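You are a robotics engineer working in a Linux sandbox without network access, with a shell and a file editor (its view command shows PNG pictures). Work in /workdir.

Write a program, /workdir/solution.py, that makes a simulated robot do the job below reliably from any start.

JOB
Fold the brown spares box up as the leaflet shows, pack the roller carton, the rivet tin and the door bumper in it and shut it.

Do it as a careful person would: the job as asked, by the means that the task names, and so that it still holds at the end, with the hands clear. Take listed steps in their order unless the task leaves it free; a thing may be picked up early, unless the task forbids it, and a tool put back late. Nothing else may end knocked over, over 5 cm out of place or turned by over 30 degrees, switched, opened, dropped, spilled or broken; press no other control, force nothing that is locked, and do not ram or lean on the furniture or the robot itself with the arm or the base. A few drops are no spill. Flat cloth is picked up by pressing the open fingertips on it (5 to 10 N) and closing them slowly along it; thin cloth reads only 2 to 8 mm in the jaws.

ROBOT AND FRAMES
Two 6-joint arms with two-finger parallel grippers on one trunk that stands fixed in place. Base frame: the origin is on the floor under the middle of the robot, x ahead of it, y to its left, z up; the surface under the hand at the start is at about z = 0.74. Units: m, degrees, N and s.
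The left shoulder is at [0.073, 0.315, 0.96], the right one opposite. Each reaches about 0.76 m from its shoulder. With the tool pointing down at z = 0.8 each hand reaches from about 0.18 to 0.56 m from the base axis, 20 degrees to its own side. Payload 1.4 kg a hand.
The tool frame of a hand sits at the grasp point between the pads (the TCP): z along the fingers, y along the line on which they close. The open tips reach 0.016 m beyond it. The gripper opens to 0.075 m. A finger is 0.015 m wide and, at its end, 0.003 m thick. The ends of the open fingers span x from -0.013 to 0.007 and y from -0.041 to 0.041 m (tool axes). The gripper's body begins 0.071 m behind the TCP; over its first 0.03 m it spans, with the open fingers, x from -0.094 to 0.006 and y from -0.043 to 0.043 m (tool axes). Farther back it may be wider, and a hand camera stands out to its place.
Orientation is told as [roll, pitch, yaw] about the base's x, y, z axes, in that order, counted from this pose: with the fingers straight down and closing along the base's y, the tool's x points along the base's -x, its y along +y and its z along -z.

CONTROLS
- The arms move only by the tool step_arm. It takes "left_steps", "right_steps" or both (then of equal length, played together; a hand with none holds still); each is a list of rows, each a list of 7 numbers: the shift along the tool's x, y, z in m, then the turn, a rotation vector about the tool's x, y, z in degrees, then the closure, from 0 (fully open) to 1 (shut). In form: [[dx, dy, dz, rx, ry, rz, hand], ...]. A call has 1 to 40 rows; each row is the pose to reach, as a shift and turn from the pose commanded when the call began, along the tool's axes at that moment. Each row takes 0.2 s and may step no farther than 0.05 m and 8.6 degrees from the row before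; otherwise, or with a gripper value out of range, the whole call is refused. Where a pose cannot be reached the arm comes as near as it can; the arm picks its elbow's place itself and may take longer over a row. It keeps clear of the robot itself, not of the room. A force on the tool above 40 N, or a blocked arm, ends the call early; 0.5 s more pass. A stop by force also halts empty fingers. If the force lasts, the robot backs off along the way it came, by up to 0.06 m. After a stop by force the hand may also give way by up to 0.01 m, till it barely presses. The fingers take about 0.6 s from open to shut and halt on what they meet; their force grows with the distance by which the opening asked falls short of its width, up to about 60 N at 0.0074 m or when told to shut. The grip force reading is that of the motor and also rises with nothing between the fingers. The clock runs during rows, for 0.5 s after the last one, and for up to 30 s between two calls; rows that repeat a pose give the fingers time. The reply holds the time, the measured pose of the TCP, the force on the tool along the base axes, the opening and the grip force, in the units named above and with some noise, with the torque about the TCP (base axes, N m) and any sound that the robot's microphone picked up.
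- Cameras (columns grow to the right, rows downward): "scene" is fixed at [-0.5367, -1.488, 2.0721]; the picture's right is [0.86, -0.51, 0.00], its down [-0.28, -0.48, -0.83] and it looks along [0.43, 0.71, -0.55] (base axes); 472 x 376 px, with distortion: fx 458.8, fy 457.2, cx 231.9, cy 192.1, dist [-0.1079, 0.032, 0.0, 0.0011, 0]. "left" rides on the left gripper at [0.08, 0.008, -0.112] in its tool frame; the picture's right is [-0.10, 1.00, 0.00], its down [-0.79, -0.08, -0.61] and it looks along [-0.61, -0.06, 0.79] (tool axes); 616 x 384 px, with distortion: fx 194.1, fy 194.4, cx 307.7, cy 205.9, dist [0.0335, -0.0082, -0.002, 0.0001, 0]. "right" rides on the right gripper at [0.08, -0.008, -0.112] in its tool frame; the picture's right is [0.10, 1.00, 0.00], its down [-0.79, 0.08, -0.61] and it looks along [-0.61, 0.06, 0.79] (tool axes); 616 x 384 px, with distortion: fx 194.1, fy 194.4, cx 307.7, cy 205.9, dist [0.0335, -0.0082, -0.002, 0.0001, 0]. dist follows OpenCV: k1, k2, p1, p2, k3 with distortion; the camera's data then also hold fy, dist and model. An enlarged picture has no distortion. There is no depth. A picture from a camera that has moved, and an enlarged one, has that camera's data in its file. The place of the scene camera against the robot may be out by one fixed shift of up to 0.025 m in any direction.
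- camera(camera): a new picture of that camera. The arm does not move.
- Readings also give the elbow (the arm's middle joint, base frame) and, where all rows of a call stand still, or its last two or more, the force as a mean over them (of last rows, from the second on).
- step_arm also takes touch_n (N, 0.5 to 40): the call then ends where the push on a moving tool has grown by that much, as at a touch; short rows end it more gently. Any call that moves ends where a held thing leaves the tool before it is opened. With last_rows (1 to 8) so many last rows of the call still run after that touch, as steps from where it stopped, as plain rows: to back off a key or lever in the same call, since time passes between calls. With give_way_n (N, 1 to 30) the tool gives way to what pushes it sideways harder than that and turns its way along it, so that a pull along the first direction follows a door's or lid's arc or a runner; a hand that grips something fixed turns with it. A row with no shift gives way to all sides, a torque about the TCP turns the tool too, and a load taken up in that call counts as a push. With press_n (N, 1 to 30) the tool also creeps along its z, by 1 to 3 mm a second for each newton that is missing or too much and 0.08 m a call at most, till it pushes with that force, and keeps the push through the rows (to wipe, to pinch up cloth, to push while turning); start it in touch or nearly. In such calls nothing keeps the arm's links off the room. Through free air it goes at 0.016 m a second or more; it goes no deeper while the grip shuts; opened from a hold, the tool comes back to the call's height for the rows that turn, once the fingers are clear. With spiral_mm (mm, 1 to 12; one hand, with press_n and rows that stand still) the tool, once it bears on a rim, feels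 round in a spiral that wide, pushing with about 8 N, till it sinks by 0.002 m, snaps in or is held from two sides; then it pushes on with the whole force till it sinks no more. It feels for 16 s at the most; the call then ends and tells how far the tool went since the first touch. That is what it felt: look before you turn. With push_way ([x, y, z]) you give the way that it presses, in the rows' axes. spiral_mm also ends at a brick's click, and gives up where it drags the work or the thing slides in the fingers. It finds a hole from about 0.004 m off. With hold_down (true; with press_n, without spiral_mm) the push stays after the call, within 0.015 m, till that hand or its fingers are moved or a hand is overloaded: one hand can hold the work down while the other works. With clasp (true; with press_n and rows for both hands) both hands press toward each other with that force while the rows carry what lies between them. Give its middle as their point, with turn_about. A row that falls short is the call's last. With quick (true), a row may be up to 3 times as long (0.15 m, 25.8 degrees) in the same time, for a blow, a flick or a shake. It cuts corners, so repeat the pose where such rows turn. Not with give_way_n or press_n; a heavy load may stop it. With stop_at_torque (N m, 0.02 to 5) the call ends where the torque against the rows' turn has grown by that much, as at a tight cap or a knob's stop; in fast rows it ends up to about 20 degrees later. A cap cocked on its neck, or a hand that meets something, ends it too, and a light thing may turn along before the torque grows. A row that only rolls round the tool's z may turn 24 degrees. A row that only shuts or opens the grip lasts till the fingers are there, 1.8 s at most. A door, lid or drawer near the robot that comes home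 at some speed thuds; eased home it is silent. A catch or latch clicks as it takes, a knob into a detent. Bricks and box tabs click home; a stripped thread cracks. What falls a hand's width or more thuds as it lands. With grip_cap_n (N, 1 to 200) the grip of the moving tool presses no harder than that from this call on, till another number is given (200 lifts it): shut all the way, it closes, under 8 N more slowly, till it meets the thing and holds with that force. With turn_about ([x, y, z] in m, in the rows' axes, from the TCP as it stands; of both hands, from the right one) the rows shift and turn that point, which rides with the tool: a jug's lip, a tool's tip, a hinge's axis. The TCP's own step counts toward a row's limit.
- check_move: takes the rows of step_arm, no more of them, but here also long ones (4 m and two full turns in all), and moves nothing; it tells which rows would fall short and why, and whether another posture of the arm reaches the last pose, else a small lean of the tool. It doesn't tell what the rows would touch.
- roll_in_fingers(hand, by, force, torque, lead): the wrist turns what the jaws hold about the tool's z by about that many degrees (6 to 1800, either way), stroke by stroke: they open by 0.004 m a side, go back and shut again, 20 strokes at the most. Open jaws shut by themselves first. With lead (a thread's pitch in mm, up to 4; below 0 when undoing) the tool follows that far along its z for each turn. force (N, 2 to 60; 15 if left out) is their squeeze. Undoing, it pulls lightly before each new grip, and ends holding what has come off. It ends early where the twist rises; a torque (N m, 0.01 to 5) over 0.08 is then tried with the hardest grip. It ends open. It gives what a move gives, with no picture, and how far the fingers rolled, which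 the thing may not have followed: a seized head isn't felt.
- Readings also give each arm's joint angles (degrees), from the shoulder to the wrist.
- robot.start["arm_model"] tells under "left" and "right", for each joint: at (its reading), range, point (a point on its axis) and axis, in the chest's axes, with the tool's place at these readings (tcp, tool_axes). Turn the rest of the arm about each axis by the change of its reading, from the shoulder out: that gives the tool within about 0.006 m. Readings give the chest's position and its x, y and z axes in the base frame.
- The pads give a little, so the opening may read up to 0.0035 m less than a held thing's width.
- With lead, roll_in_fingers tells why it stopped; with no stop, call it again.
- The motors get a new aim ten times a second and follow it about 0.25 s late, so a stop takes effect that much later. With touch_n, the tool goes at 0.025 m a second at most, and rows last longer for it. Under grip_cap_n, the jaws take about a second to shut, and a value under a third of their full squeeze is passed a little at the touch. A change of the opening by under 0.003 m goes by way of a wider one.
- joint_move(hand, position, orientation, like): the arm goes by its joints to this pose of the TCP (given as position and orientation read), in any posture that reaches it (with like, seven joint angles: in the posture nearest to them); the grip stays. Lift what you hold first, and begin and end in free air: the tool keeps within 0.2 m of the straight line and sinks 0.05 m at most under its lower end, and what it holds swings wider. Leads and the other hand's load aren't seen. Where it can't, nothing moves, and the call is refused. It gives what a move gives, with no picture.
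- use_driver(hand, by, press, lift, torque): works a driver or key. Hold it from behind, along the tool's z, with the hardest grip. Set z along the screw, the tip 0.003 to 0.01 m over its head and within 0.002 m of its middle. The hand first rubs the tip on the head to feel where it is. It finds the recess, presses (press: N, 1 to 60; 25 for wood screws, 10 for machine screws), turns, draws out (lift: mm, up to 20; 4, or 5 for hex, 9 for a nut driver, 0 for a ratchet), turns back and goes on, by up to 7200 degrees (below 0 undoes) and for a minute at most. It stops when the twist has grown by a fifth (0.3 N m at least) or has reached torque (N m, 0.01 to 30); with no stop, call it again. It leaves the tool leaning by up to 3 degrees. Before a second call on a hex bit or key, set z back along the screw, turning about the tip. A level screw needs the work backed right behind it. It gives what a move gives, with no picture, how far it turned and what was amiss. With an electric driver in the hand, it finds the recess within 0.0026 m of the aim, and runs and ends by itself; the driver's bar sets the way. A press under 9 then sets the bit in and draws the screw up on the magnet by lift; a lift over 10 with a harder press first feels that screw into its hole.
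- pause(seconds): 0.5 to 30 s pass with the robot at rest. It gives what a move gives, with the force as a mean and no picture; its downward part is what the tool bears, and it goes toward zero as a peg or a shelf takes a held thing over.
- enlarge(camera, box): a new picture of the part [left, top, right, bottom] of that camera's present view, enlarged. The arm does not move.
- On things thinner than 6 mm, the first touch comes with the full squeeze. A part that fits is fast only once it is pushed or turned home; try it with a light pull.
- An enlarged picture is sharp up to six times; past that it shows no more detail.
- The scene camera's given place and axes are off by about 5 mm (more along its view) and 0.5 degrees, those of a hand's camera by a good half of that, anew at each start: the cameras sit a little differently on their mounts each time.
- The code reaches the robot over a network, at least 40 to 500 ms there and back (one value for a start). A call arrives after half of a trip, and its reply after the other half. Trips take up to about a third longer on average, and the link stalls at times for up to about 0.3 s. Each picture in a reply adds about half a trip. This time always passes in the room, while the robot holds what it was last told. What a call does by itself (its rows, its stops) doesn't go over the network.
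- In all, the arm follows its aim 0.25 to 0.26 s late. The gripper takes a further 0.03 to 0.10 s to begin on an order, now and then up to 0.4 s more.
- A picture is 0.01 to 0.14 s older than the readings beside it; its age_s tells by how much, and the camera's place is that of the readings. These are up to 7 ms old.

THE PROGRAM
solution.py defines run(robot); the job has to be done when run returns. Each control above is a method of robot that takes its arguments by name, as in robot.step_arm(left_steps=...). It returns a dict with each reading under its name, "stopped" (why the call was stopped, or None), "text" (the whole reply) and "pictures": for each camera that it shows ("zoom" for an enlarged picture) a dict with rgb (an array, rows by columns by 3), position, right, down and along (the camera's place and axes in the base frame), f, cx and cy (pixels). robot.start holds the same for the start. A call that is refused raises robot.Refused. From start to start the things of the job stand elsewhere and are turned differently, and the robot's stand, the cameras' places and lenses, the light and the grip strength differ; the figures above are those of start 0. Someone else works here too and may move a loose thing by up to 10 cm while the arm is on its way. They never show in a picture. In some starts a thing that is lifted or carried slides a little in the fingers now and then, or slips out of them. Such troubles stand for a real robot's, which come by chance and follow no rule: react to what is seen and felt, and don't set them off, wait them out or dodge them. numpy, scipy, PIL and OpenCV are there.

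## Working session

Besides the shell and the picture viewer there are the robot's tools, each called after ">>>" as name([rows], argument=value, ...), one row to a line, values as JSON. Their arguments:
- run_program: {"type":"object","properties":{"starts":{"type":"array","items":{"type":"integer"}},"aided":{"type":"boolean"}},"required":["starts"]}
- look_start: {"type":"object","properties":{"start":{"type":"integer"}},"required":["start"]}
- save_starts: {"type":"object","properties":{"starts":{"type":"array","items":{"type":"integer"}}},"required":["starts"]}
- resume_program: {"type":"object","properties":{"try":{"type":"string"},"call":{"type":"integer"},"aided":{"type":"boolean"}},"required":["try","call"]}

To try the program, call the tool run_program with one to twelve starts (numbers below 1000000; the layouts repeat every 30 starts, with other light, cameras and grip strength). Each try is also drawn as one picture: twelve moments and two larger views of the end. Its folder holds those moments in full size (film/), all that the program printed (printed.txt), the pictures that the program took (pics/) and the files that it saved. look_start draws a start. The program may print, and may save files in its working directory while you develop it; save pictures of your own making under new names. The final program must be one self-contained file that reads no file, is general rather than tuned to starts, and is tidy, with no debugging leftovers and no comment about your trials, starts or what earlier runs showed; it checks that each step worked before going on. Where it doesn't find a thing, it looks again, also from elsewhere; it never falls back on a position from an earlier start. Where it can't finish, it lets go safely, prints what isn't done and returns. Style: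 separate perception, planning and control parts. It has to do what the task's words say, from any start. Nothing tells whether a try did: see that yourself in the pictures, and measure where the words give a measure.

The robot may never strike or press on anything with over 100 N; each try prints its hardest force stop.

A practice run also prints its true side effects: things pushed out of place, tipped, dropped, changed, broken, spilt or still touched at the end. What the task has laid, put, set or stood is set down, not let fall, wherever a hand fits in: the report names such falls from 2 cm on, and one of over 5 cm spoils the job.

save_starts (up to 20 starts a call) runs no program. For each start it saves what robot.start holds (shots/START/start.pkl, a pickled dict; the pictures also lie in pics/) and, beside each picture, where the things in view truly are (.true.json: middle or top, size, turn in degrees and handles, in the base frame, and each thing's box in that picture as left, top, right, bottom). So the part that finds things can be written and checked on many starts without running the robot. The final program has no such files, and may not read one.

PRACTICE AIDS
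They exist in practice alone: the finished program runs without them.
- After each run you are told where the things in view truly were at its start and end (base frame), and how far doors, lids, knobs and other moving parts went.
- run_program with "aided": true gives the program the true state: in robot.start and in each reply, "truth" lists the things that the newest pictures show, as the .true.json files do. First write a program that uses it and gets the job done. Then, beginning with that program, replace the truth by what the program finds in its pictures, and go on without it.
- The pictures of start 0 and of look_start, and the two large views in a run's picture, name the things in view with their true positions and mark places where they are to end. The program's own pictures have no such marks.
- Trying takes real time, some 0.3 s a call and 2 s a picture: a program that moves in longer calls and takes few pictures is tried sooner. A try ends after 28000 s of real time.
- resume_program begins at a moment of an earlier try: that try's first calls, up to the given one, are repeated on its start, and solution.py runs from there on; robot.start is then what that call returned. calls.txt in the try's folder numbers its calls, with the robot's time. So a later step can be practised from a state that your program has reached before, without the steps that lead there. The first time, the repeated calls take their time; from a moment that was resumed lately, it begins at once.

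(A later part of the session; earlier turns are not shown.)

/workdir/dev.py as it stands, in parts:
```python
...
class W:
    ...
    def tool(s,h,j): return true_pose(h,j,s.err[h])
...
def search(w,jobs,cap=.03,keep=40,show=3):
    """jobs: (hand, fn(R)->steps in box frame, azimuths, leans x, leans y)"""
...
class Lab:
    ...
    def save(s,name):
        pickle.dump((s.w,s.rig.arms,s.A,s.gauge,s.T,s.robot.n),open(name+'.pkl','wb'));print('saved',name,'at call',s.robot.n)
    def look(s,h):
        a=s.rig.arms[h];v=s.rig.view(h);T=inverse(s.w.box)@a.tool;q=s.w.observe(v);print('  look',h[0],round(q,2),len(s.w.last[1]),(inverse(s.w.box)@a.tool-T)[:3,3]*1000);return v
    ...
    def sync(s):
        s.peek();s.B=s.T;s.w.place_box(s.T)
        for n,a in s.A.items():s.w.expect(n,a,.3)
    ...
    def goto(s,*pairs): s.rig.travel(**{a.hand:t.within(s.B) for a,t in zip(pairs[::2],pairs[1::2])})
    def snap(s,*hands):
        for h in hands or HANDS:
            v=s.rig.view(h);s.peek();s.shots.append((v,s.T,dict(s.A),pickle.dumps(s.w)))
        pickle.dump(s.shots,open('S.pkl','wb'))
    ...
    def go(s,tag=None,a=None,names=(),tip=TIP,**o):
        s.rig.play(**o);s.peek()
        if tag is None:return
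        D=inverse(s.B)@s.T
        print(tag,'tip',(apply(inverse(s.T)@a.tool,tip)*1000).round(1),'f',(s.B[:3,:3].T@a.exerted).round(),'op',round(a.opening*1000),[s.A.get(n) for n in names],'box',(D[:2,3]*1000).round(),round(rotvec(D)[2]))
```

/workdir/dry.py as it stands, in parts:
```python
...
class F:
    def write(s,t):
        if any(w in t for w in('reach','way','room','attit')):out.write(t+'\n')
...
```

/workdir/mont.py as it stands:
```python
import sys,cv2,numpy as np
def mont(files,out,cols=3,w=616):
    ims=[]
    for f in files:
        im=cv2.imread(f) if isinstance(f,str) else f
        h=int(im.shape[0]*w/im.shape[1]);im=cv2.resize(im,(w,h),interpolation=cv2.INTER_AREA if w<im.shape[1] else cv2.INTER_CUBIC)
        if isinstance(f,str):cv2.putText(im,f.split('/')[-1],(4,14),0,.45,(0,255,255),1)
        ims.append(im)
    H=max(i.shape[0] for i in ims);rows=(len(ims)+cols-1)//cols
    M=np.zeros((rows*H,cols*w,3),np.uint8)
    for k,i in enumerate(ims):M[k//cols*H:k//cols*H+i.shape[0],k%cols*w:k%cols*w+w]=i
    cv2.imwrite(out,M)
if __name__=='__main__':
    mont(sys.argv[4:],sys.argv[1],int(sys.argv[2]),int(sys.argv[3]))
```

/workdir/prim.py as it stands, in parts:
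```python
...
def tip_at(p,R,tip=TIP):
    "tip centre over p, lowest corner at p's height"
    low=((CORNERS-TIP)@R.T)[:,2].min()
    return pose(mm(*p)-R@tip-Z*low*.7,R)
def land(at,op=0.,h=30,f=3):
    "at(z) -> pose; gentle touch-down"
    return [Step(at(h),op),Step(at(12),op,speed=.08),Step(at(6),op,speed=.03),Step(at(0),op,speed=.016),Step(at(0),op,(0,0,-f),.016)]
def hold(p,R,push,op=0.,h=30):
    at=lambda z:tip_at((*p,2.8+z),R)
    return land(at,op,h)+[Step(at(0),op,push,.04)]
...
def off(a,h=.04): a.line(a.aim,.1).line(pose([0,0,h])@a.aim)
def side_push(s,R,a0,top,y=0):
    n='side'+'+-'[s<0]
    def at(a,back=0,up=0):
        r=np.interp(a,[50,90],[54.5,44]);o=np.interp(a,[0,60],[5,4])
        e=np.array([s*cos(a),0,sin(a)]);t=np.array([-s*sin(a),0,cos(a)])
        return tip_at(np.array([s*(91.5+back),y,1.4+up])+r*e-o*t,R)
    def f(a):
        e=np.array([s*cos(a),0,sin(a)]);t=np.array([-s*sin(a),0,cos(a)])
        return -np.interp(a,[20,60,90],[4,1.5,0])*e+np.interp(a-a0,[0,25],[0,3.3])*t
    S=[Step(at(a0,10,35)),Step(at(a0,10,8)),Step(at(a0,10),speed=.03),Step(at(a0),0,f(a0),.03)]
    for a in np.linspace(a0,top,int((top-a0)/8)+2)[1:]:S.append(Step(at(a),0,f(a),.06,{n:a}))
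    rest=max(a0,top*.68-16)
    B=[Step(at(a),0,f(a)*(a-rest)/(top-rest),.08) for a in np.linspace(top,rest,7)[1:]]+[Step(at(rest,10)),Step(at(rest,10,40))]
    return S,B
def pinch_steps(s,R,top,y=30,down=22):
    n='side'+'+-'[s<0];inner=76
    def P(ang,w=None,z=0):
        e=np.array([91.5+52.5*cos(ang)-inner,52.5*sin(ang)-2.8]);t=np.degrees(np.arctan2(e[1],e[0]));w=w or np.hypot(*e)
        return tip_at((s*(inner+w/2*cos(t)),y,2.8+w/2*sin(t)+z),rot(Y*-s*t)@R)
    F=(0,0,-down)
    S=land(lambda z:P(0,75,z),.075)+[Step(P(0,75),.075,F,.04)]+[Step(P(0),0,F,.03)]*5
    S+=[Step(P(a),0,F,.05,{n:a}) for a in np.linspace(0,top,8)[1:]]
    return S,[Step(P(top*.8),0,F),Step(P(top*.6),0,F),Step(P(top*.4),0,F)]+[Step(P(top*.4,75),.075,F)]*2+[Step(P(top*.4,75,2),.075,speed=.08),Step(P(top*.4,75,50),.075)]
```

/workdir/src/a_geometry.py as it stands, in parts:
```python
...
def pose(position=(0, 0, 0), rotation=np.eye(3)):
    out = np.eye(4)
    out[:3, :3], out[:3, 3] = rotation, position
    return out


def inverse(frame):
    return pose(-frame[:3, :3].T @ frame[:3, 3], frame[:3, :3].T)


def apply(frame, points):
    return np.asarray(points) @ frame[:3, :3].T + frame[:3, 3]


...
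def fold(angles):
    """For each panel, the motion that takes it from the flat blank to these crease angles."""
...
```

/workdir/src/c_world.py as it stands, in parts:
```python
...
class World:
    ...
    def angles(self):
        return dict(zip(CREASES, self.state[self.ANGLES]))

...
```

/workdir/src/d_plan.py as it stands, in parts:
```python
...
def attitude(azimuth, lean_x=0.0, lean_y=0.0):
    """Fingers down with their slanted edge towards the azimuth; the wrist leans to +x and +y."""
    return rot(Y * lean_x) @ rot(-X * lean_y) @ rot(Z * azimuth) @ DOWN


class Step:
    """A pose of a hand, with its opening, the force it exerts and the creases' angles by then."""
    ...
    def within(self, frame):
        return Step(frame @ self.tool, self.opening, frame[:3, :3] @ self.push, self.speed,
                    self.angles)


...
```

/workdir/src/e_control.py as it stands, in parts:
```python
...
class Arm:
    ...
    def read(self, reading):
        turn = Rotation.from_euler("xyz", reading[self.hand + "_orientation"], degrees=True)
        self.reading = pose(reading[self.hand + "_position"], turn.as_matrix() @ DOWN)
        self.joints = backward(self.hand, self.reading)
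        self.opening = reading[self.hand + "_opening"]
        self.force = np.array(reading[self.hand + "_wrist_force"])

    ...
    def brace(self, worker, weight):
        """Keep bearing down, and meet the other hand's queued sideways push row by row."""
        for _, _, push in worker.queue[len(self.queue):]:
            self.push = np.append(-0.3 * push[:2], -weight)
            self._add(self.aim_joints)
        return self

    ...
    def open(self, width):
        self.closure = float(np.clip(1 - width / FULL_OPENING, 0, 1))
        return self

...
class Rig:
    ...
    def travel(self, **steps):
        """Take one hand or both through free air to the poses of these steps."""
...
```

>>> run_program(starts=[24], aided=true)

```text
start 24: the program crashed; ended at 87 s after 31 calls; force stops 0; side effects: none; picture: runs/025_start24/film.png
truly, at the start (base frame, m): brown spares box middle [0.443, 0.001, 0.741], turned -176.0 degrees; roller carton middle [0.434, 0.289, 0.751], turned -118.0 degrees; brown spares box inside top [0.443, 0.0, 0.743], turned -176.0 degrees; rivet tin middle [0.554, 0.323, 0.75], turned -109.0 degrees; door bumper middle [0.408, -0.417, 0.75], turned 85.0 degrees; brown spares box right front ear middle [0.319, 0.096, 0.741], turned to -0.0 degrees (shut 90.0, open 0.0); brown spares box wall top middle [0.435, 0.134, 0.741], turned to -0.0 degrees (shut 90.0, open 0.0); brown spares box inner wall middle [0.433, 0.164, 0.741], turned to -0.0 degrees (shut 90.0, open 0.0); brown spares box front wall middle [0.437, 0.104, 0.741], turned to -0.0 degrees (shut 90.0, open 0.0); brown spares box right side middle [0.325, -0.006, 0.741], turned to 0.0 degrees (shut 90.0, open 0.0); brown spares box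 right back ear middle [0.332, -0.109, 0.741], turned to 0.0 degrees (shut 90.0, open 0.0); brown spares box right lid wing middle [0.35, -0.21, 0.741], turned to 0.0 degrees (shut 90.0, open 0.0); brown spares box back wall middle [0.45, -0.102, 0.741], turned to -0.0 degrees (shut 90.0, open 0.0); brown spares box left front ear middle [0.554, 0.111, 0.741], turned to -0.0 degrees (shut 90.0, open 0.0); brown spares box lid middle [0.457, -0.2, 0.741], turned to 0.0 degrees (shut 90.0, open 0.0); brown spares box left side middle [0.561, 0.009, 0.741], turned to 0.0 degrees (shut 90.0, open 0.0)
truly, at the end (base frame, m): brown spares box middle [0.382, -0.039, 0.741], turned -179.0 degrees; brown spares box inside top [0.382, -0.04, 0.743], turned -179.0 degrees; rivet tin middle [0.554, 0.323, 0.75], turned -109.0 degrees; door bumper middle [0.408, -0.417, 0.75], turned 85.0 degrees; brown spares box left side middle [0.499, -0.037, 0.748], turned to 13.7 degrees (shut 90.0, open 0.0); brown spares box left back ear middle [0.5, -0.14, 0.748], turned to 1.3 degrees (shut 90.0, open 0.0); brown spares box back wall middle [0.383, -0.142, 0.742], turned to 0.1 degrees (shut 90.0, open 0.0); brown spares box left front ear middle [0.498, 0.065, 0.748], turned to 0.0 degrees (shut 90.0, open 0.0); brown spares box left lid wing middle [0.491, -0.242, 0.742], turned to 0.2 degrees (shut 90.0, open 0.0); brown spares box front wall middle [0.381, 0.065, 0.742], turned to 0.3 degrees (shut 90.0, open 0.0); brown spares box lid middle [0.384, -0.24, 0.742], turned to -0.1 degrees (shut 90.0, open 0.0); brown spares box wall top middle [0.38, 0.095, 0.742], turned to 0.0 degrees (shut 90.0, open 0.0); brown spares box right side middle [0.281, -0.04, 0.767], turned to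 70.8 degrees (shut 90.0, open 0.0); brown spares box right back ear middle [0.282, -0.142, 0.766], turned to -1.1 degrees (shut 90.0, open 0.0); brown spares box inner wall middle [0.38, 0.124, 0.742], turned to 0.0 degrees (shut 90.0, open 0.0); leaflet middle [0.711, -0.078, 0.885], turned -92.0 degrees
truly, parts that move: brown spares box right front ear turns from 90 (shut) to 0 (open) degrees: -0 at the start, -0.9 to 0.1 on the way, -0.9 at the end; brown spares box wall top turns from 90 (shut) to 0 (open) degrees: -0 at the start, -0 to 0.1 on the way, 0 at the end; brown spares box inner wall turns from 90 (shut) to 0 (open) degrees: -0 at the start, -0 to -0 on the way, 0 at the end; brown spares box front wall turns from 90 (shut) to 0 (open) degrees: -0 at the start, -0 to 0.5 on the way, 0.3 at the end; brown spares box right side turns from 90 (shut) to 0 (open) degrees: 0 at the start, 0 to 135.1 on the way, 70.8 at the end; brown spares box right back ear turns from 90 (shut) to 0 (open) degrees: 0 at the start, -1.1 to 0.4 on the way, -1.1 at the end; brown spares box right lid wing turns from 90 (shut) to 0 (open) degrees: 0 at the start, 0 to 0.1 on the way, 0.1 at the end; brown spares box back wall turns from 90 (shut) to 0 (open) degrees: -0 at the start, -0.1 to 1.2 on the way, 0.1 at the end
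drag [401.8 -27. ] 3.2
drag [382.2 -38.4] 1.6
saved drag at call 6
  look l 0.91 144 [ 0.5  2.  -0.5]
pinch tip [-105.5   35.    17.6] f [ -1.  -1. -22.] op 62 [37.2] box [-0. -0.] 0
rel tip [-117.3   30.2   56.7] f [-0. -0.  1.] op 75 [15.4] box [ 2. -1.] 0
70 tip [-120.3   16.9   46.9] f [4. 0. 0.] op 0 [60.6] box [1. 0.] 0
rest tip [-151.5   15.8   66.5] f [-0.  0.  1.] op 0 [28.2] box [1. 1.] 0
90 tip [-99.7  19.3  51. ] f [ 4. -1. -3.] op 0 [84.9] box [0. 0.] 0
rest tip [-142.2   16.5   77.2] f [ 0. -0.  1.] op 0 [41.6] box [-0. -0.] 0
110 tip [-76.8  19.   48.8] f [ 2. -1. -3.] op 0 [110.5] box [ 0. -0.] 0
rest tip [-132.9   17.6   83.9] f [-0.  0.  1.] op 0 [55.7] box [0. 0.] 0
125 tip [-65.2  16.1  43.3] f [ 2. -0. -2.] op 0 [125.4] box [ 0. -0.] 0
rest tip [-122.5   16.3   86.4] f [0. 0. 1.] op 0 [64.1] box [ 0. -0.] 0
140 tip [-61.1  18.3  35.9] f [ 2. -1. -3.] op 0 [135.1] box [0. 0.] 0
rest tip [-115.    16.    86.9] f [0. 0. 1.] op 0 [71.1] box [-0. -0.] 0
  look r 0.9 142 [ 0.4  0.5 -0.8]
Traceback (most recent call last):
  File "solution.py", line 12, in run
    lab.goto(P,S[0]);lab.look(P.hand);lab.sync();lab.run(P,S[1:]);lab.go('pinch',P,[n],grip_cap_n=16)
                                                                  ~~~~~~^^^^^^^^^^^^^^^^^^^^^^^^^^^^^
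  File "/workdir/dev.py", line 103, in go
    s.rig.play(**o);s.peek()
    ~~~~~~~~~~^^^^^
  File "/workdir/src/e_control.py", line 140, in play
    raise Trouble(f"a move was cut short ({reply['stopped'] or short[0]})")
d_plan.Trouble: a move was cut short (stopped in row 24 (right hand): the arm was blocked (hand on something outside); the commanded pose is now the measured one)
```

```bash
cd /workdir
python - <<'E'
s=open('prim.py').read()
i=s.index('def side_push')
s=s[:i]+'''def side_push(s,R,a0,top,y=0):
    n='side'+'+-'[s<0]
    def at(a,back=0,up=0):
        r=np.interp(a,[50,90],[54.5,42]);o=np.interp(a,[0,60,160],[5,4,2])
        e=np.array([s*cos(a),0,sin(a)]);t=np.array([-s*sin(a),0,cos(a)])
        return tip_at(np.array([s*(91.5+back),y,1.4+up])+r*e-o*t,R)
    def f(a):
        e=np.array([s*cos(a),0,sin(a)]);t=np.array([-s*sin(a),0,cos(a)])
        return -np.interp(a,[20,60,90,130],[4,2,1.5,0])*e+np.interp(a-a0,[0,25],[0,3.6])*t
    S=[Step(at(a0,10,35)),Step(at(a0,10,8)),Step(at(a0,10),speed=.03),Step(at(a0),0,f(a0),.03)]
    for a in np.linspace(a0,top,int((top-a0)/8)+2)[1:]:S.append(Step(at(a),0,f(a),.06,{n:a}))
    rest=max(a0,top*.57-6)
    B=[Step(at(a),0,f(a)*(a-rest)/(top-rest),.08) for a in np.linspace(top,rest,7)[1:]]+[Step(at(rest,10)),Step(at(rest,10,40))]
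    return S,B
def pinch_steps(s,R,top,y=30,down=22):
    n='side'+'+-'[s<0];inner=76
    def P(ang,w=None,z=0):
        e=np.array([91.5+52.5*cos(ang)-inner,52.5*sin(ang)-2.8]);t=np.degrees(np.arctan2(e[1],e[0]));w=w or np.hypot(*e)
        return tip_at((s*(inner+w/2*cos(t)),y,2.8+w/2*sin(t)+z),rot(Y*-s*t)@R)
    F=lambda a:(0,0,-np.interp(a,[0,30],[down,10]))
    S=land(lambda z:P(0,75,z),.075)+[Step(P(0,75),.075,F(0),.04)]+[Step(P(0),0,F(0),.03)]*5
    S+=[Step(P(a),0,F(a),.05,{n:a}) for a in np.linspace(0,top,8)[1:]]
    F=F(30)
    return S,[Step(P(top*.8),0,F),Step(P(top*.6),0,F),Step(P(top*.5),.075,F)]+[Step(P(top*.4,75),.075,F)]*2+[Step(P(top*.4,75,2),.075,speed=.08),Step(P(top*.4,75,50),.075)]
def ear_steps(s,e,R,top,z=24):
    "s: side, e: +1 front / -1 back. D inward from the wall, v outward along y from the hinge; finger A's pad at D"
    n=('front','back')[e<0]+' ear'+'+-'[s<0]
    def st(D,v,op,a=0,up=0,speed=.07,f=0):
        return Step(tip_at((s*(91.5-D+op/2),e*(73+v),z+up),R),op*MM,f*np.array([-s*cos(a),-e*sin(a),0]),speed,{n:a})
    S=[st(-25,48,0,up=55),st(-25,48,0),st(-6,48,0)]
    for a in range(15,121,15):S.append(st(40*sin(a)-5*cos(a),40*cos(a)+12,np.interp(a,[15,75],[0,56]),a,f=1.2))
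    D=60*sin(top)+1.4;v=60*cos(top)+8
    S+=[st(D+4,-25,50,130),st(D,v,D+1.4,top),st(D,v,D+1.4,top),st(D,v,D+1.4,top)]
    B=[st(D+4,-25,56,130)]+[st(40*sin(a),40*cos(a)+12,56,a) for a in(120,100,80,65)]+[st(36,29,56,65,55)]
    return S,B
def park(lab,a): lab.rig.travel(**{a.hand:Step(lab.w.tool(a.hand,REST[a.hand]),.075)})
'''
open('prim.py','w').write(s)
E
cat > stages.py <<'E'
from prim import *
def sides(lab):
    L,R=lab.L,lab.R
    for s,P,H,k,RP,RH,tops in((1,R,L,-1,(75,-8,-25),(50,-5,5),(150,163)),(-1,L,R,1,(-90,12,25),(10,0,-15),(163,))):
        n='side'+'+-'[s<0]
        park(lab,H)
        S,B=pinch_steps(s,attitude(-90*k,0,10*k),38,30*k)
        lab.goto(P,S[0]);lab.look(P.hand);lab.sync();lab.run(P,S[1:]);lab.go('pinch',P,[n],grip_cap_n=16)
        lab.run(P,B);lab.go('rel',P,[n]);lab.sync()
        HS=hold((-s*30,-65*k),attitude(*RH),(0,0,-18),.06)
        for top in tops:
            S,B=side_push(s,attitude(*RP),lab.A[n],top,15*k)
            if top==tops[0]:lab.goto(H,HS[0],P,S[0]);lab.run(H,HS[1:]);lab.go()
            lab.run(P,S);H.brace(P,18);lab.go(top,P,[n])
            lab.run(P,B);H.brace(P,18);lab.go('rest',P,[n]);lab.sync()
        off(H,.07);lab.go();lab.snap()
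    lab.robot.pause(seconds=20);lab.snap();print(lab.A);lab.save('sides')
def ears(lab):
    L,R=lab.L,lab.R
    for e,P,H in((1,L,R),(-1,R,L)):
        HS=hold((0,-e*140),attitude(e*10,-5,-e*15),(0,0,-16),.075)
        lab.goto(H,HS[0],P,Step(lab.w.tool(P.hand,REST[P.hand]),.075).within(inverse(lab.B)));lab.run(H,HS[1:]);lab.go()
        for s in(1,-1):
            n=[('front','back')[e<0]+' ear'+'+-'[s<0],'side'+'+-'[s<0]]
            S,B=ear_steps(s,e,attitude(-90*e,0,20*e),152)
            lab.goto(P,S[0]);lab.snap(P.hand)
            for tag,part in(('60',S[1:7]),('120',S[7:11]),('top',S[11:]),('rest',B)):
                lab.run(P,part);H.brace(P,16);lab.go(tag,P,n)
            lab.sync();lab.snap()
        off(H,.07);lab.go()
    print(lab.A);lab.save('ears')
E
cat > solution.py <<'E'
import sys
sys.path.insert(0,'/workdir')
from stages import *
def run(robot):
    lab=Lab(robot,load='025_start24/drag')
    sides(lab);ears(lab)
E
BOX="pose([.38,-.04,.74])" python dry.py
```

```text
(no output)
```

>>> resume_program(try="025_start24", call=6, aided=true)

```text
start 24: the program ran to its end; ended at 197 s after 71 calls; force stops 0; side effects: none; picture: runs/026_start24/film.png
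truly, at the start (base frame, m): brown spares box middle [0.443, 0.001, 0.741], turned -176.0 degrees; roller carton middle [0.434, 0.289, 0.751], turned -118.0 degrees; brown spares box inside top [0.443, 0.0, 0.743], turned -176.0 degrees; rivet tin middle [0.554, 0.323, 0.75], turned -109.0 degrees; door bumper middle [0.408, -0.417, 0.75], turned 85.0 degrees; brown spares box right front ear middle [0.319, 0.096, 0.741], turned to -0.0 degrees (shut 90.0, open 0.0); brown spares box wall top middle [0.435, 0.134, 0.741], turned to -0.0 degrees (shut 90.0, open 0.0); brown spares box inner wall middle [0.433, 0.164, 0.741], turned to -0.0 degrees (shut 90.0, open 0.0); brown spares box front wall middle [0.437, 0.104, 0.741], turned to -0.0 degrees (shut 90.0, open 0.0); brown spares box right side middle [0.325, -0.006, 0.741], turned to 0.0 degrees (shut 90.0, open 0.0); brown spares box right back ear middle [0.332, -0.109, 0.741], turned to 0.0 degrees (shut 90.0, open 0.0); brown spares box right lid wing middle [0.35, -0.21, 0.741], turned to 0.0 degrees (shut 90.0, open 0.0); brown spares box back wall middle [0.45, -0.102, 0.741], turned to -0.0 degrees (shut 90.0, open 0.0); brown spares box left front ear middle [0.554, 0.111, 0.741], turned to -0.0 degrees (shut 90.0, open 0.0); brown spares box lid middle [0.457, -0.2, 0.741], turned to 0.0 degrees (shut 90.0, open 0.0); brown spares box left side middle [0.561, 0.009, 0.741], turned to 0.0 degrees (shut 90.0, open 0.0)
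truly, at the end (base frame, m): brown spares box middle [0.385, -0.046, 0.742], turned 174.0 degrees; roller carton middle [0.434, 0.289, 0.751], turned -118.0 degrees; brown spares box inside top [0.384, -0.048, 0.743], turned 174.0 degrees; rivet tin middle [0.554, 0.323, 0.75], turned -109.0 degrees; door bumper middle [0.408, -0.417, 0.75], turned 85.0 degrees; brown spares box right back ear middle [0.278, -0.137, 0.768], turned to 8.5 degrees (shut 90.0, open 0.0); brown spares box wall top middle [0.399, 0.086, 0.742], turned to -0.1 degrees (shut 90.0, open 0.0); brown spares box inner wall middle [0.403, 0.115, 0.741], turned to 0.1 degrees (shut 90.0, open 0.0); brown spares box front wall middle [0.396, 0.056, 0.742], turned to 0.1 degrees (shut 90.0, open 0.0); brown spares box left front ear middle [0.464, 0.026, 0.774], turned to 75.1 degrees (shut 90.0, open 0.0); brown spares box right front ear middle [0.299, 0.066, 0.768], turned to 5.0 degrees (shut 90.0, open 0.0); brown spares box right side middle [0.286, -0.035, 0.767], turned to 72.2 degrees (shut 90.0, open 0.0); brown spares box right lid wing middle [0.255, -0.238, 0.742], turned to 0.1 degrees (shut 90.0, open 0.0); brown spares box back wall middle [0.373, -0.149, 0.742], turned to -0.1 degrees (shut 90.0, open 0.0); brown spares box lid middle [0.362, -0.246, 0.741], turned to 0.1 degrees (shut 90.0, open 0.0); brown spares box left back ear middle [0.446, -0.133, 0.774], turned to 77.3 degrees (shut 90.0, open 0.0)
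truly, parts that move: brown spares box right front ear turns from 90 (shut) to 0 (open) degrees: -0 at the start, -3.1 to 19.9 on the way, 5 at the end; brown spares box wall top turns from 90 (shut) to 0 (open) degrees: -0 at the start, -0.1 to 2.3 on the way, -0.1 at the end; brown spares box inner wall turns from 90 (shut) to 0 (open) degrees: -0 at the start, -0 to 1.5 on the way, 0.1 at the end; brown spares box front wall turns from 90 (shut) to 0 (open) degrees: -0 at the start, -6.4 to 0.3 on the way, 0.1 at the end; brown spares box right side turns from 90 (shut) to 0 (open) degrees: 0 at the start, 0 to 138.5 on the way, 72.2 at the end; brown spares box right back ear turns from 90 (shut) to 0 (open) degrees: 0 at the start, -3.9 to 24.4 on the way, 8.5 at the end; brown spares box right lid wing turns from 90 (shut) to 0 (open) degrees: 0 at the start, 0 to 0.1 on the way, 0.1 at the end; brown spares box back wall turns from 90 (shut) to 0 (open) degrees: -0 at the start, -7.1 to 2 on the way, -0.1 at the end
.2] f [-1. -0. -9.] op 49 [5.1] box [ 3. -0.] 0
rel tip [112.  -32.3  58.1] f [-0.  0.  1.] op 75 [5.1] box [ 3. -0.] 0
150 tip [71.4 -9.3 34.7] f [-2.  2. -7.] op 0 [133.7] box [-9. -5.] -4
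rest tip [121.6  -0.2  84.7] f [-0. -1.  1.] op 0 [68.7] box [-9. -5.] -4
163 tip [ 73.  -12.   30.4] f [-2.  1. -6.] op 0 [137.0] box [-0. -0.] 0
rest tip [107.8 -15.6  82.8] f [-0. -0.  1.] op 0 [75.7] box [-0. -0.] 0
  look l 0.88 131 [ 0.1  1.7 -0.4]
pinch tip [-101.2   33.5   14.2] f [-0. -0. -9.] op 48 [7.3] box [-0. -0.] 0
rel tip [-114.5   30.    57.6] f [1. 0. 1.] op 75 [7.3] box [-2.  0.] 0
163 tip [-63.1  14.   29.9] f [ 2. -1. -9.] op 0 [138.5] box [1. 1.] -1
rest tip [-111.    14.    84.6] f [0. 1. 1.] op 0 [72.1] box [1. 1.] -1
{'back ear-': -0.9, 'side-': 72.1, 'wing-': 0.1, 'front ear-': -1.0, 'back': 0.0, 'lid': -0.0, 'front': -0.0, 'top': 0.1, 'inner': 0.0, 'flap': 0.2, 'back ear+': -1.2, 'front ear+': -1.2, 'side+': 75.5, 'wing+': 0.2}
saved sides at call 37
60 tip [ 91.8 119.5  25.7] f [-2. -3.  0.] op 42 [25.0, 106.4] box [-1. -0.] 0
120 tip [92.1 67.3 28.1] f [-1. -2. -0.] op 56 [122.7, 89.3] box [-1. -0.] 0
top tip [82.  36.1 25.2] f [-0. -1. -0.] op 32 [148.8, 84.1] box [-1. -0.] 0
rest tip [ 83.6 101.1  79.4] f [1. 1. 0.] op 57 [75.5, 70.6] box [-1. -0.] 0
60 tip [-94.7 118.7  22.3] f [ 2. -2. -1.] op 42 [19.9, 107.0] box [ 1. -0.] 0
120 tip [-112.8   96.9   17.6] f [ 1. -5. -2.] op 55 [15.8, 112.1] box [ 3. -1.] -1
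top tip [-106.9   59.7   15.7] f [ 2. -3. -0.] op 31 [7.1, 108.1] box [ 4. -3.] -1
rest tip [-103.5   98.1   81.1] f [ 1.  1. -0.] op 56 [6.5, 72.3] box [12. -4.] -3
60 tip [  83.6 -102.8   26.1] f [-1.  1.  0.] op 42 [67.3, 91.9] box [-0.  0.] 0
120 tip [ 88.8 -62.5  28.7] f [ 0.  1. -0.] op 56 [125.4, 85.4] box [-1.  0.] 0
top tip [ 80.2 -33.1  24.5] f [-0.  1.  0.] op 29 [152.6, 88.6] box [-1.  0.] 0
rest tip [ 99. -92.  82.] f [ 0. -1. -0.] op 56 [77.9, 75.9] box [-10.  -3.] -3
60 tip [ -90.8 -120.7   24. ] f [ 1.  4. -3.] op 42 [24.4, 108.3] box [2. 1.] 0
120 tip [-114.3  -93.7   18.6] f [ 1.  4. -1.] op 56 [17.2, 112.5] box [6. 3.] 2
top tip [-107.7  -99.2   20.6] f [ 0.  9. -7.] op 31 [13.4, 107.7] box [5. 5.] 1
rest tip [ -99.4 -100.3   82.7] f [ 0. -0. -1.] op 56 [8.5, 72.3] box [10.  6.] 3
{'back ear-': 8.5, 'side-': 72.2, 'wing-': 0.1, 'front ear-': 5.0, 'back': -0.1, 'lid': 0.1, 'front': 0.1, 'top': -0.1, 'inner': 0.1, 'flap': 0.2, 'back ear+': 77.3, 'front ear+': 75.1, 'side+': 75.8, 'wing+': 0.2}
saved ears at call 77
```

```bash
cd /workdir && head -5 runs/026_start24/printed.txt; ls runs/026_start24/pics | grep png | tr '\n' ' '; python mont.py /tmp/m.png 3 616 $(ls runs/026_start24/pics/*.png | tail -14 | head -9)
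```

```text
  look r 0.73 154 [ 0.2  0.2 -0.4]
pinch tip [102.7 -29.5  18.2] f [-1. -0. -9.] op 49 [5.1] box [ 3. -0.] 0
rel tip [112.  -32.3  58.1] f [-0.  0.  1.] op 75 [5.1] box [ 3. -0.] 0
150 tip [71.4 -9.3 34.7] f [-2.  2. -7.] op 0 [133.7] box [-9. -5.] -4
rest tip [121.6  -0.2  84.7] f [-0. -1.  1.] op 0 [68.7] box [-9. -5.] -4
013_right.png 029_left.png 030_right.png 035_left.png 047_left.png 048_right.png 052_left.png 053_right.png 060_left.png 066_left.png 067_right.png 069_left.png 076_left.png 077_right.png 084_right.png 090_left.png 091_right.png 094_right.png 100_left.png 101_right.png 
```

View /tmp/m.png

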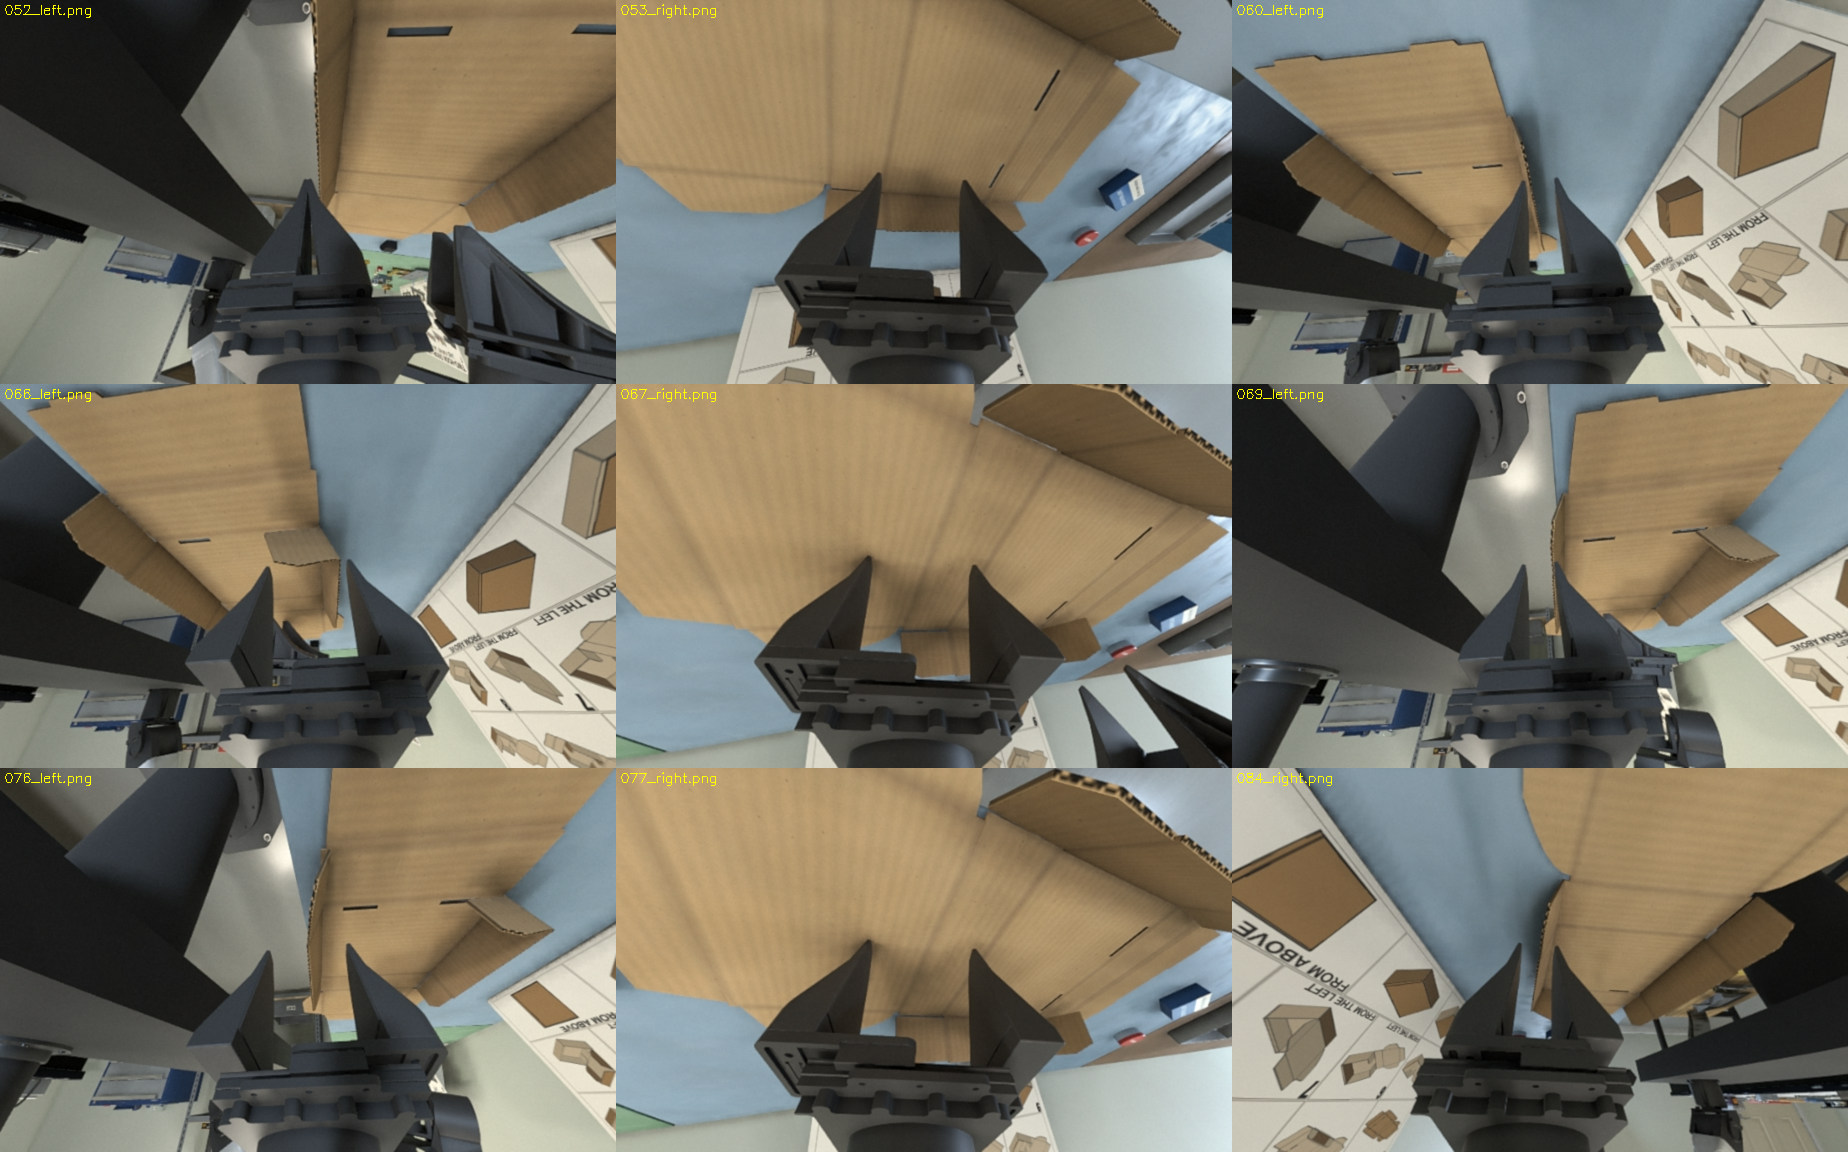

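```bash
cd /workdir
cat >> prim.py <<'E'
def ear_twist(s,e,R,side0,a0,top,slack=0,lag=0,side=80):
    "R: attitude with closing axis along x for an upright side and a straight ear; the hand starts turned by slack"
    n=('front','back')[e<0]+' ear'+'+-'[s<0];m='side'+'+-'[s<0]
    def st(sd,a,op,up=0,speed=.08):
        A={n:a,m:sd};p=apply(fold(A)[n],mm(s*(91.5+27+up),e*(73+40),1.4))
        return Step(tip_at(p/MM,rot(Y*s*(90-side))@rot(Z*s*e*np.clip(a,slack,top-lag))@R),op*MM,speed=speed,angles=A)
    S=[st(side0,a0,45,50),st(side0,a0,45)]
    for a in np.linspace(a0,top,int((top-a0)/7)+2):S.append(st(np.interp(a-a0,[0,20],[side0,side]),a,5+.55*max(0,slack-a,a-top+lag)))
    rest=.57*top-6
    B=[st(side,a,5+.55*max(0,a-top+lag)) for a in np.linspace(top,rest,6)]+[st(side0,rest,30)]*2+[st(side0,rest,30,50)]
    return S,B
def strip(R,path,contact,x=0):
    "push the front strip: path rows (front,top,inner,y on the inner panel,radial N,normal N)"
    S=[]
    for f,t,i,y,N,Ft in path:
        A=dict(front=f,top=t,inner=i);F=fold(A)['inner']
        S.append(Step(tip_at(apply(F,mm(x,y,contact))/MM,R),0,F[:3,:3]@[0,-N,Ft],.06,A))
    return S
def dense(rows,n=4):
    rows=np.array(rows,float);return [rows[0]]+[r for a,b in zip(rows,rows[1:]) for r in np.linspace(a,b,n+1)[1:]]
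E
cat > t1.py <<'E'
from prim import *
w=W();w.box=pose([.38,-.04,.74]);w.angles={'side+':73,'side-':73}
for e,h in((1,'left'),(-1,'right')):
  for s,az,sl in((1,-90,0),(-1,90,30),(-1,90,45)):
    print(e,s,sl);search(w,[(h,lambda R:ear_twist(s,e,R,73,0,130,sl)[0][1:],(az*e,),(0,),(-20,-10,0,10,20))],show=3)
w.angles.update({n:65 for n in CREASES if 'ear' in n})
P=dense([(0,0,0,188,5,0),(45,6,6,188,3,2),(88,10,10,188,3,2),(88,55,35,188,3,4)])
search(w,[('left',lambda R:strip(R,P,-3),(-20,0,20),(-15,0),(0,10,20,30)),('right',lambda R:hold((0,-30),R,(0,0,-16),0)[-1:],(90,60,30,0,-30,-60),(-20,0,10),(-10,-20,-30))],show=5)
E
python t1.py
```

```text
1 1 0
((-90, 0, 20), {'jo': 15, 'pl': 110, 'ta': 67, 'bo': 23, 'th': 127})
((-90, 0, 10), {'jo': 5, 'pl': 100, 'ta': 68, 'bo': 24, 'th': 120})
1 -1 30
((90, 0, 0), {'jo': 41, 'pl': 35, 'ta': 69, 'bo': 24, 'th': 263})
((90, 0, 10), {'jo': 57, 'pl': 53, 'ta': 66, 'bo': 22, 'th': 244})
((90, 0, 20), {'jo': 40, 'pl': 69, 'ta': 58, 'bo': 20, 'th': 226})
1 -1 45
((90, 0, 10), {'jo': 80, 'pl': 41, 'ta': 68, 'bo': 21, 'th': 244})
((90, 0, 20), {'jo': 40, 'pl': 62, 'ta': 61, 'bo': 20, 'th': 226})
((90, 0, 0), {'jo': 79, 'pl': 19, 'ta': 70, 'bo': 24, 'th': 263})
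-1 1 0
((90, 0, -10), {'jo': 39, 'pl': 125, 'ta': 68, 'bo': 24, 'th': 118})
((90, 0, -20), {'jo': 52, 'pl': 131, 'ta': 67, 'bo': 23, 'th': 126})
((90, 0, 0), {'jo': 26, 'pl': 116, 'ta': 68, 'bo': 22, 'th': 105})
-1 -1 30
((-90, 0, 0), {'jo': 77, 'pl': 35, 'ta': 69, 'bo': 24, 'th': 262})
((-90, 0, -10), {'jo': 80, 'pl': 53, 'ta': 66, 'bo': 22, 'th': 242})
((-90, 0, -20), {'jo': 74, 'pl': 69, 'ta': 58, 'bo': 20, 'th': 224})
-1 -1 45
((-90, 0, -10), {'jo': 93, 'pl': 41, 'ta': 68, 'bo': 21, 'th': 242})
((-90, 0, -20), {'jo': 74, 'pl': 62, 'ta': 61, 'bo': 20, 'th': 224})
((-90, 0, 0), {'jo': 84, 'pl': 19, 'ta': 70, 'bo': 24, 'th': 262})
gap 30 ((20, -15, 30), {'jo': 117, 'pl': 75, 'ta': 33, 'bo': 40, 'th': 201}) ((30, -20, -30), {'jo': 110, 'pl': 42, 'ta': 42, 'bo': 36, 'th': 212})
gap 27 ((20, 0, 30), {'jo': 125, 'pl': 109, 'ta': 28, 'bo': 36, 'th': 171}) ((30, -20, -30), {'jo': 110, 'pl': 42, 'ta': 42, 'bo': 36, 'th': 212})
gap 37 ((0, 0, 30), {'jo': 116, 'pl': 103, 'ta': 34, 'bo': 41, 'th': 178}) ((0, -20, -20), {'jo': 120, 'pl': 25, 'ta': 44, 'bo': 28, 'th': 213})
gap 36 ((0, -15, 30), {'jo': 119, 'pl': 69, 'ta': 34, 'bo': 41, 'th': 202}) ((0, -20, -20), {'jo': 120, 'pl': 25, 'ta': 44, 'bo': 28, 'th': 213})
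gap 36 ((20, -15, 30), {'jo': 117, 'pl': 75, 'ta': 33, 'bo': 40, 'th': 201}) ((0, -20, -20), {'jo': 120, 'pl': 25, 'ta': 44, 'bo': 28, 'th': 213})
```

```bash
cd /workdir && python - <<'E'
s=open('stages.py').read()
s=s[:s.index('def ears')]+'''def ears(lab,top=125):
    L,R=lab.L,lab.R
    for e,P,H in((1,L,R),(-1,R,L)):
        HS=hold((0,-e*165),attitude(e*10,-5,-e*15),(0,0,-16),.075)
        lab.goto(H,HS[0],P,Step(lab.w.tool(P.hand,REST[P.hand]),.075).within(inverse(lab.B)));lab.run(H,HS[1:]);lab.go()
        for s,az,sl,ly in((1,-90,0,15),(-1,90,30,8)):
            n=[('front','back')[e<0]+' ear'+'+-'[s<0],'side'+'+-'[s<0]]
            S,B=ear_twist(s,e,attitude(az*e,0,ly*e),lab.A[n[1]] or 73,0,top,sl)
            lab.goto(P,S[0]);lab.snap(P.hand)
            for tag,part in(('a',S[1:9]),('top',S[9:]),('rest',B)):
                lab.run(P,part);lab.go(tag,P,n,grip_cap_n=200)
            lab.sync();lab.snap(P.hand)
        off(H,.07);lab.go()
    lab.save('ears')
def front(lab):
    L,R=lab.L,lab.R;n=['front','top','inner','front ear+','front ear-','side+','side-']
    HS=hold((0,-35),attitude(0,-12,-22),(0,0,-16),0,70);RP=attitude(0,0,15);RQ=attitude(0,0,28)
    S=land(lambda z:tip_at((0,195,z),RP))+[Step(tip_at((0,188,0),RP),0,(0,-5,-2),.02)]
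    lab.goto(R,HS[0],L,S[0]);lab.run(R,HS[1:]);lab.go();lab.look('left');lab.sync();lab.run(L,S[1:]);R.brace(L,16);lab.go('touch',L,n)
    P=[(0,0,0,188,5,0),(10,4,4,188,5,1.5),(30,6,6,188,4,1.7),(50,6,6,188,3,1.8),(70,6,6,188,3,1.8),(84,10,10,188,3,2),(86,30,20,188,3,3.5),(88,55,35,188,2,4),(88,75,45,188,1,4)]
    for k,(a,b) in enumerate(zip(P,P[1:])):
        lab.run(L,strip(RP if k<3 else RQ,dense([a,b])[1:],0 if k==0 else -4));R.brace(L,16);lab.go()
        if k>1:lab.snap('left')
        lab.go(b[:3],L,n)
    lab.snap('right');lab.save('front')
'''
open('stages.py','w').write(s)
E
cat > solution.py <<'E'
import sys
sys.path.insert(0,'/workdir')
from stages import *
def run(robot):
    lab=Lab(robot,load='026_start24/sides')
    ears(lab);front(lab)
E
BOX="pose([.38,-.04,.74])" python dry.py
```

```text
   !! call 4 {'joint left': (9, 10)}
```

>>> resume_program(try="026_start24", call=37, aided=true)

```text
start 24: the program ran to its end; ended at 228 s after 52 calls; force stops 0; side effects: wp box is still touched; wp box inner is still touched; picture: runs/027_start24/film.png
truly, at the start (base frame, m): brown spares box middle [0.443, 0.001, 0.741], turned -176.0 degrees; roller carton middle [0.434, 0.289, 0.751], turned -118.0 degrees; brown spares box inside top [0.443, 0.0, 0.743], turned -176.0 degrees; rivet tin middle [0.554, 0.323, 0.75], turned -109.0 degrees; door bumper middle [0.408, -0.417, 0.75], turned 85.0 degrees; brown spares box right front ear middle [0.319, 0.096, 0.741], turned to -0.0 degrees (shut 90.0, open 0.0); brown spares box wall top middle [0.435, 0.134, 0.741], turned to -0.0 degrees (shut 90.0, open 0.0); brown spares box inner wall middle [0.433, 0.164, 0.741], turned to -0.0 degrees (shut 90.0, open 0.0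); brown spares box front wall middle [0.437, 0.104, 0.741], turned to -0.0 degrees (shut 90.0, open 0.0); brown spares box right side middle [0.325, -0.006, 0.741], turned to 0.0 degrees (shut 90.0, open 0.0); brown spares box right back ear middle [0.332, -0.109, 0.741], turned to 0.0 degrees (shut 90.0, open 0.0); brown spares box right lid wing middle [0.35, -0.21, 0.741], turned to 0.0 degrees (shut 90.0, open 0.0); brown spares box back wall middle [0.45, -0.102, 0.741], turned to -0.0 degrees (shut 90.0, open 0.0); brown spares box left front ear middle [0.554, 0.111, 0.741], turned to -0.0 degrees (shut 90.0, open 0.0); brown spares box lid middle [0.457, -0.2, 0.741], turned to 0.0 degrees (shut 90.0, open 0.0); brown spares box left side middle [0.561, 0.009, 0.741], turned to 0.0 degrees (shut 90.0, open 0.0)
truly, at the end (base frame, m): brown spares box middle [0.364, -0.025, 0.741], turned 173.0 degrees; roller carton middle [0.434, 0.289, 0.751], turned -118.0 degrees; brown spares box inside top [0.363, -0.027, 0.743], turned 173.0 degrees; rivet tin middle [0.554, 0.323, 0.75], turned -109.0 degrees; door bumper middle [0.408, -0.417, 0.75], turned 85.0 degrees; brown spares box wall top middle [0.37, 0.029, 0.79], turned to 81.1 degrees (shut 90.0, open 0.0); brown spares box inner wall middle [0.367, 0.001, 0.78], turned to 8.4 degrees (shut 90.0, open 0.0); brown spares box front wall middle [0.372, 0.041, 0.766], turned to 111.0 degrees (shut 90.0, open 0.0); brown spares box back wall middle [0.351, -0.128, 0.741], turned to 0.1 degrees (shut 90.0, open 0.0); brown spares box right back ear middle [0.271, -0.102, 0.777], turned to 60.1 degrees (shut 90.0, open 0.0); brown spares box right front ear middle [0.273, 0.032, 0.769], turned to 160.4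 degrees (shut 90.0, open 0.0); brown spares box left front ear middle [0.465, 0.009, 0.769], turned to 160.5 degrees (shut 90.0, open 0.0); brown spares box left back ear middle [0.436, -0.124, 0.777], turned to 56.9 degrees (shut 90.0, open 0.0); brown spares box right side middle [0.259, -0.013, 0.764], turned to 59.5 degrees (shut 90.0, open 0.0); brown spares box left side middle [0.468, -0.038, 0.765], turned to 59.8 degrees (shut 90.0, open 0.0); brown spares box lid middle [0.34, -0.225, 0.742], turned to -0.1 degrees (shut 90.0, open 0.0)
truly, parts that move: brown spares box right front ear turns from 90 (shut) to 0 (open) degrees: -0 at the start, -3.1 to 160.4 on the way, 160.4 at the end; brown spares box wall top turns from 90 (shut) to 0 (open) degrees: -0 at the start, -0 to 81.1 on the way, 81.1 at the end; brown spares box inner wall turns from 90 (shut) to 0 (open) degrees: -0 at the start, -0 to 11.6 on the way, 8.4 at the end; brown spares box front wall turns from 90 (shut) to 0 (open) degrees: -0 at the start, -0 to 111 on the way, 111 at the end; brown spares box right side turns from 90 (shut) to 0 (open) degrees: 0 at the start, 0 to 138.5 on the way, 59.5 at the end; brown spares box right back ear turns from 90 (shut) to 0 (open) degrees: 0 at the start, -3.9 to 116.5 on the way, 60.1 at the end; brown spares box right lid wing turns from 90 (shut) to 0 (open) degrees: 0 at the start, 0 to 0.1 on the way, 0.1 at the end; brown spares box back wall turns from 90 (shut) to 0 (open) degrees: -0 at the start, -0.5 to 0.4 on the way, 0.1 at the end
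a tip [ 73.  106.   29.8] f [-1. -0.  1.] op 6 [35.6, 79.6] box [ 0. -0.] 0
top tip [62.4 51.3 32.5] f [0. 0. 0.] op 5 [119.9, 77.1] box [-0. -0.] 0
rest tip [76.3 89.  82.9] f [-0.  0.  1.] op 30 [61.4, 75.1] box [-0. -0.] 0
a tip [-71.3 105.1  31.5] f [0. 0. 0.] op 5 [36.6, 77.7] box [-0.  0.] 0
top tip [-61.9  51.2  34.5] f [-0. -0. -0.] op 5 [120.1, 76.9] box [-0.  0.] 0
rest tip [-80.8  91.7  84.8] f [-0.  0.  1.] op 30 [61.9, 72.2] box [-0.  0.] 0
a tip [  81.4 -106.8   32.2] f [0. 0. 0.] op 5 [28.8, 76.9] box [ 0. 14.] -8
top tip [ 64.4 -59.1  33.3] f [0. 0. 0.] op 4 [113.4, 78.2] box [ 5. 15.] -8
rest tip [ 86.  -94.5  83. ] f [ 0. -0.  1.] op 30 [57.0, 75.1] box [ 3. 16.] -8
a tip [ -64.4 -105.9   30.1] f [ 1. -0.  1.] op 6 [37.6, 82.2] box [-18.   1.] 3
top tip [-56.6 -51.7  32.2] f [0. 0. 1.] op 6 [116.5, 79.2] box [-13.   1.] 4
rest tip [-73.9 -85.   85.4] f [ 0. -0.  0.] op 30 [60.2, 72.5] box [-13.   1.] 4
saved ears at call 69
  look l 0.77 104 [ 0.2 -2.6  0.6]
touch tip [ -0.8 187.   -0.9] f [-0. -4. -1.] op 0 [0.6, 0.7, 0.4, 61.0, 61.4, 74.9, 72.5] box [-0. -0.] 0
(10, 4, 4) tip [ -0.9 184.2  24. ] f [-0. -4.  2.] op 0 [8.2, 6.0, 5.3, 61.0, 61.4, 74.9, 72.5] box [0. 0.] 0
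(30, 6, 6) tip [ -1.5 169.8  57.1] f [-0. -3.  1.] op 0 [23.3, 10.2, 9.0, 61.0, 61.4, 74.9, 72.5] box [ 0. -0.] 0
(50, 6, 6) tip [ -2.  143.5  85.9] f [-0. -2.  1.] op 0 [43.7, 10.2, 9.0, 66.3, 65.6, 68.6, 67.6] box [0. 0.] 0
(70, 6, 6) tip [ -3.3 113.5 100.2] f [-0. -2.  0.] op 0 [61.6, 9.8, 8.9, 75.4, 74.5, 64.9, 63.0] box [0. 0.] 0
(84, 10, 10) tip [ -4.8  82.8 102.8] f [-0. -1. -1.] op 0 [79.8, 8.6, 7.7, 84.7, 84.3, 64.7, 62.5] box [0. 0.] 0
(86, 30, 20) tip [-8.6 64.8 81. ] f [ 0. -2. -1.] op 0 [94.7, 7.6, 6.8, 100.6, 100.2, 64.9, 62.7] box [0. 0.] 0
(88, 55, 35) tip [-8.  43.4 64.7] f [ 0. -4. -7.] op 0 [105.0, 35.2, 11.1, 132.1, 132.1, 62.7, 62.6] box [0. 0.] 0
(88, 75, 45) tip [-2.3 31.9 45.1] f [ 1. -1. -8.] op 0 [110.6, 80.9, 8.4, 160.5, 160.3, 60.2, 59.8] box [0. 0.] 0
saved front at call 89
```

```bash
cd /workdir && python mont.py /tmp/m.png 3 616 $(ls runs/027_start24/pics/*.png | tail -6)
```

```text
(no output)
```

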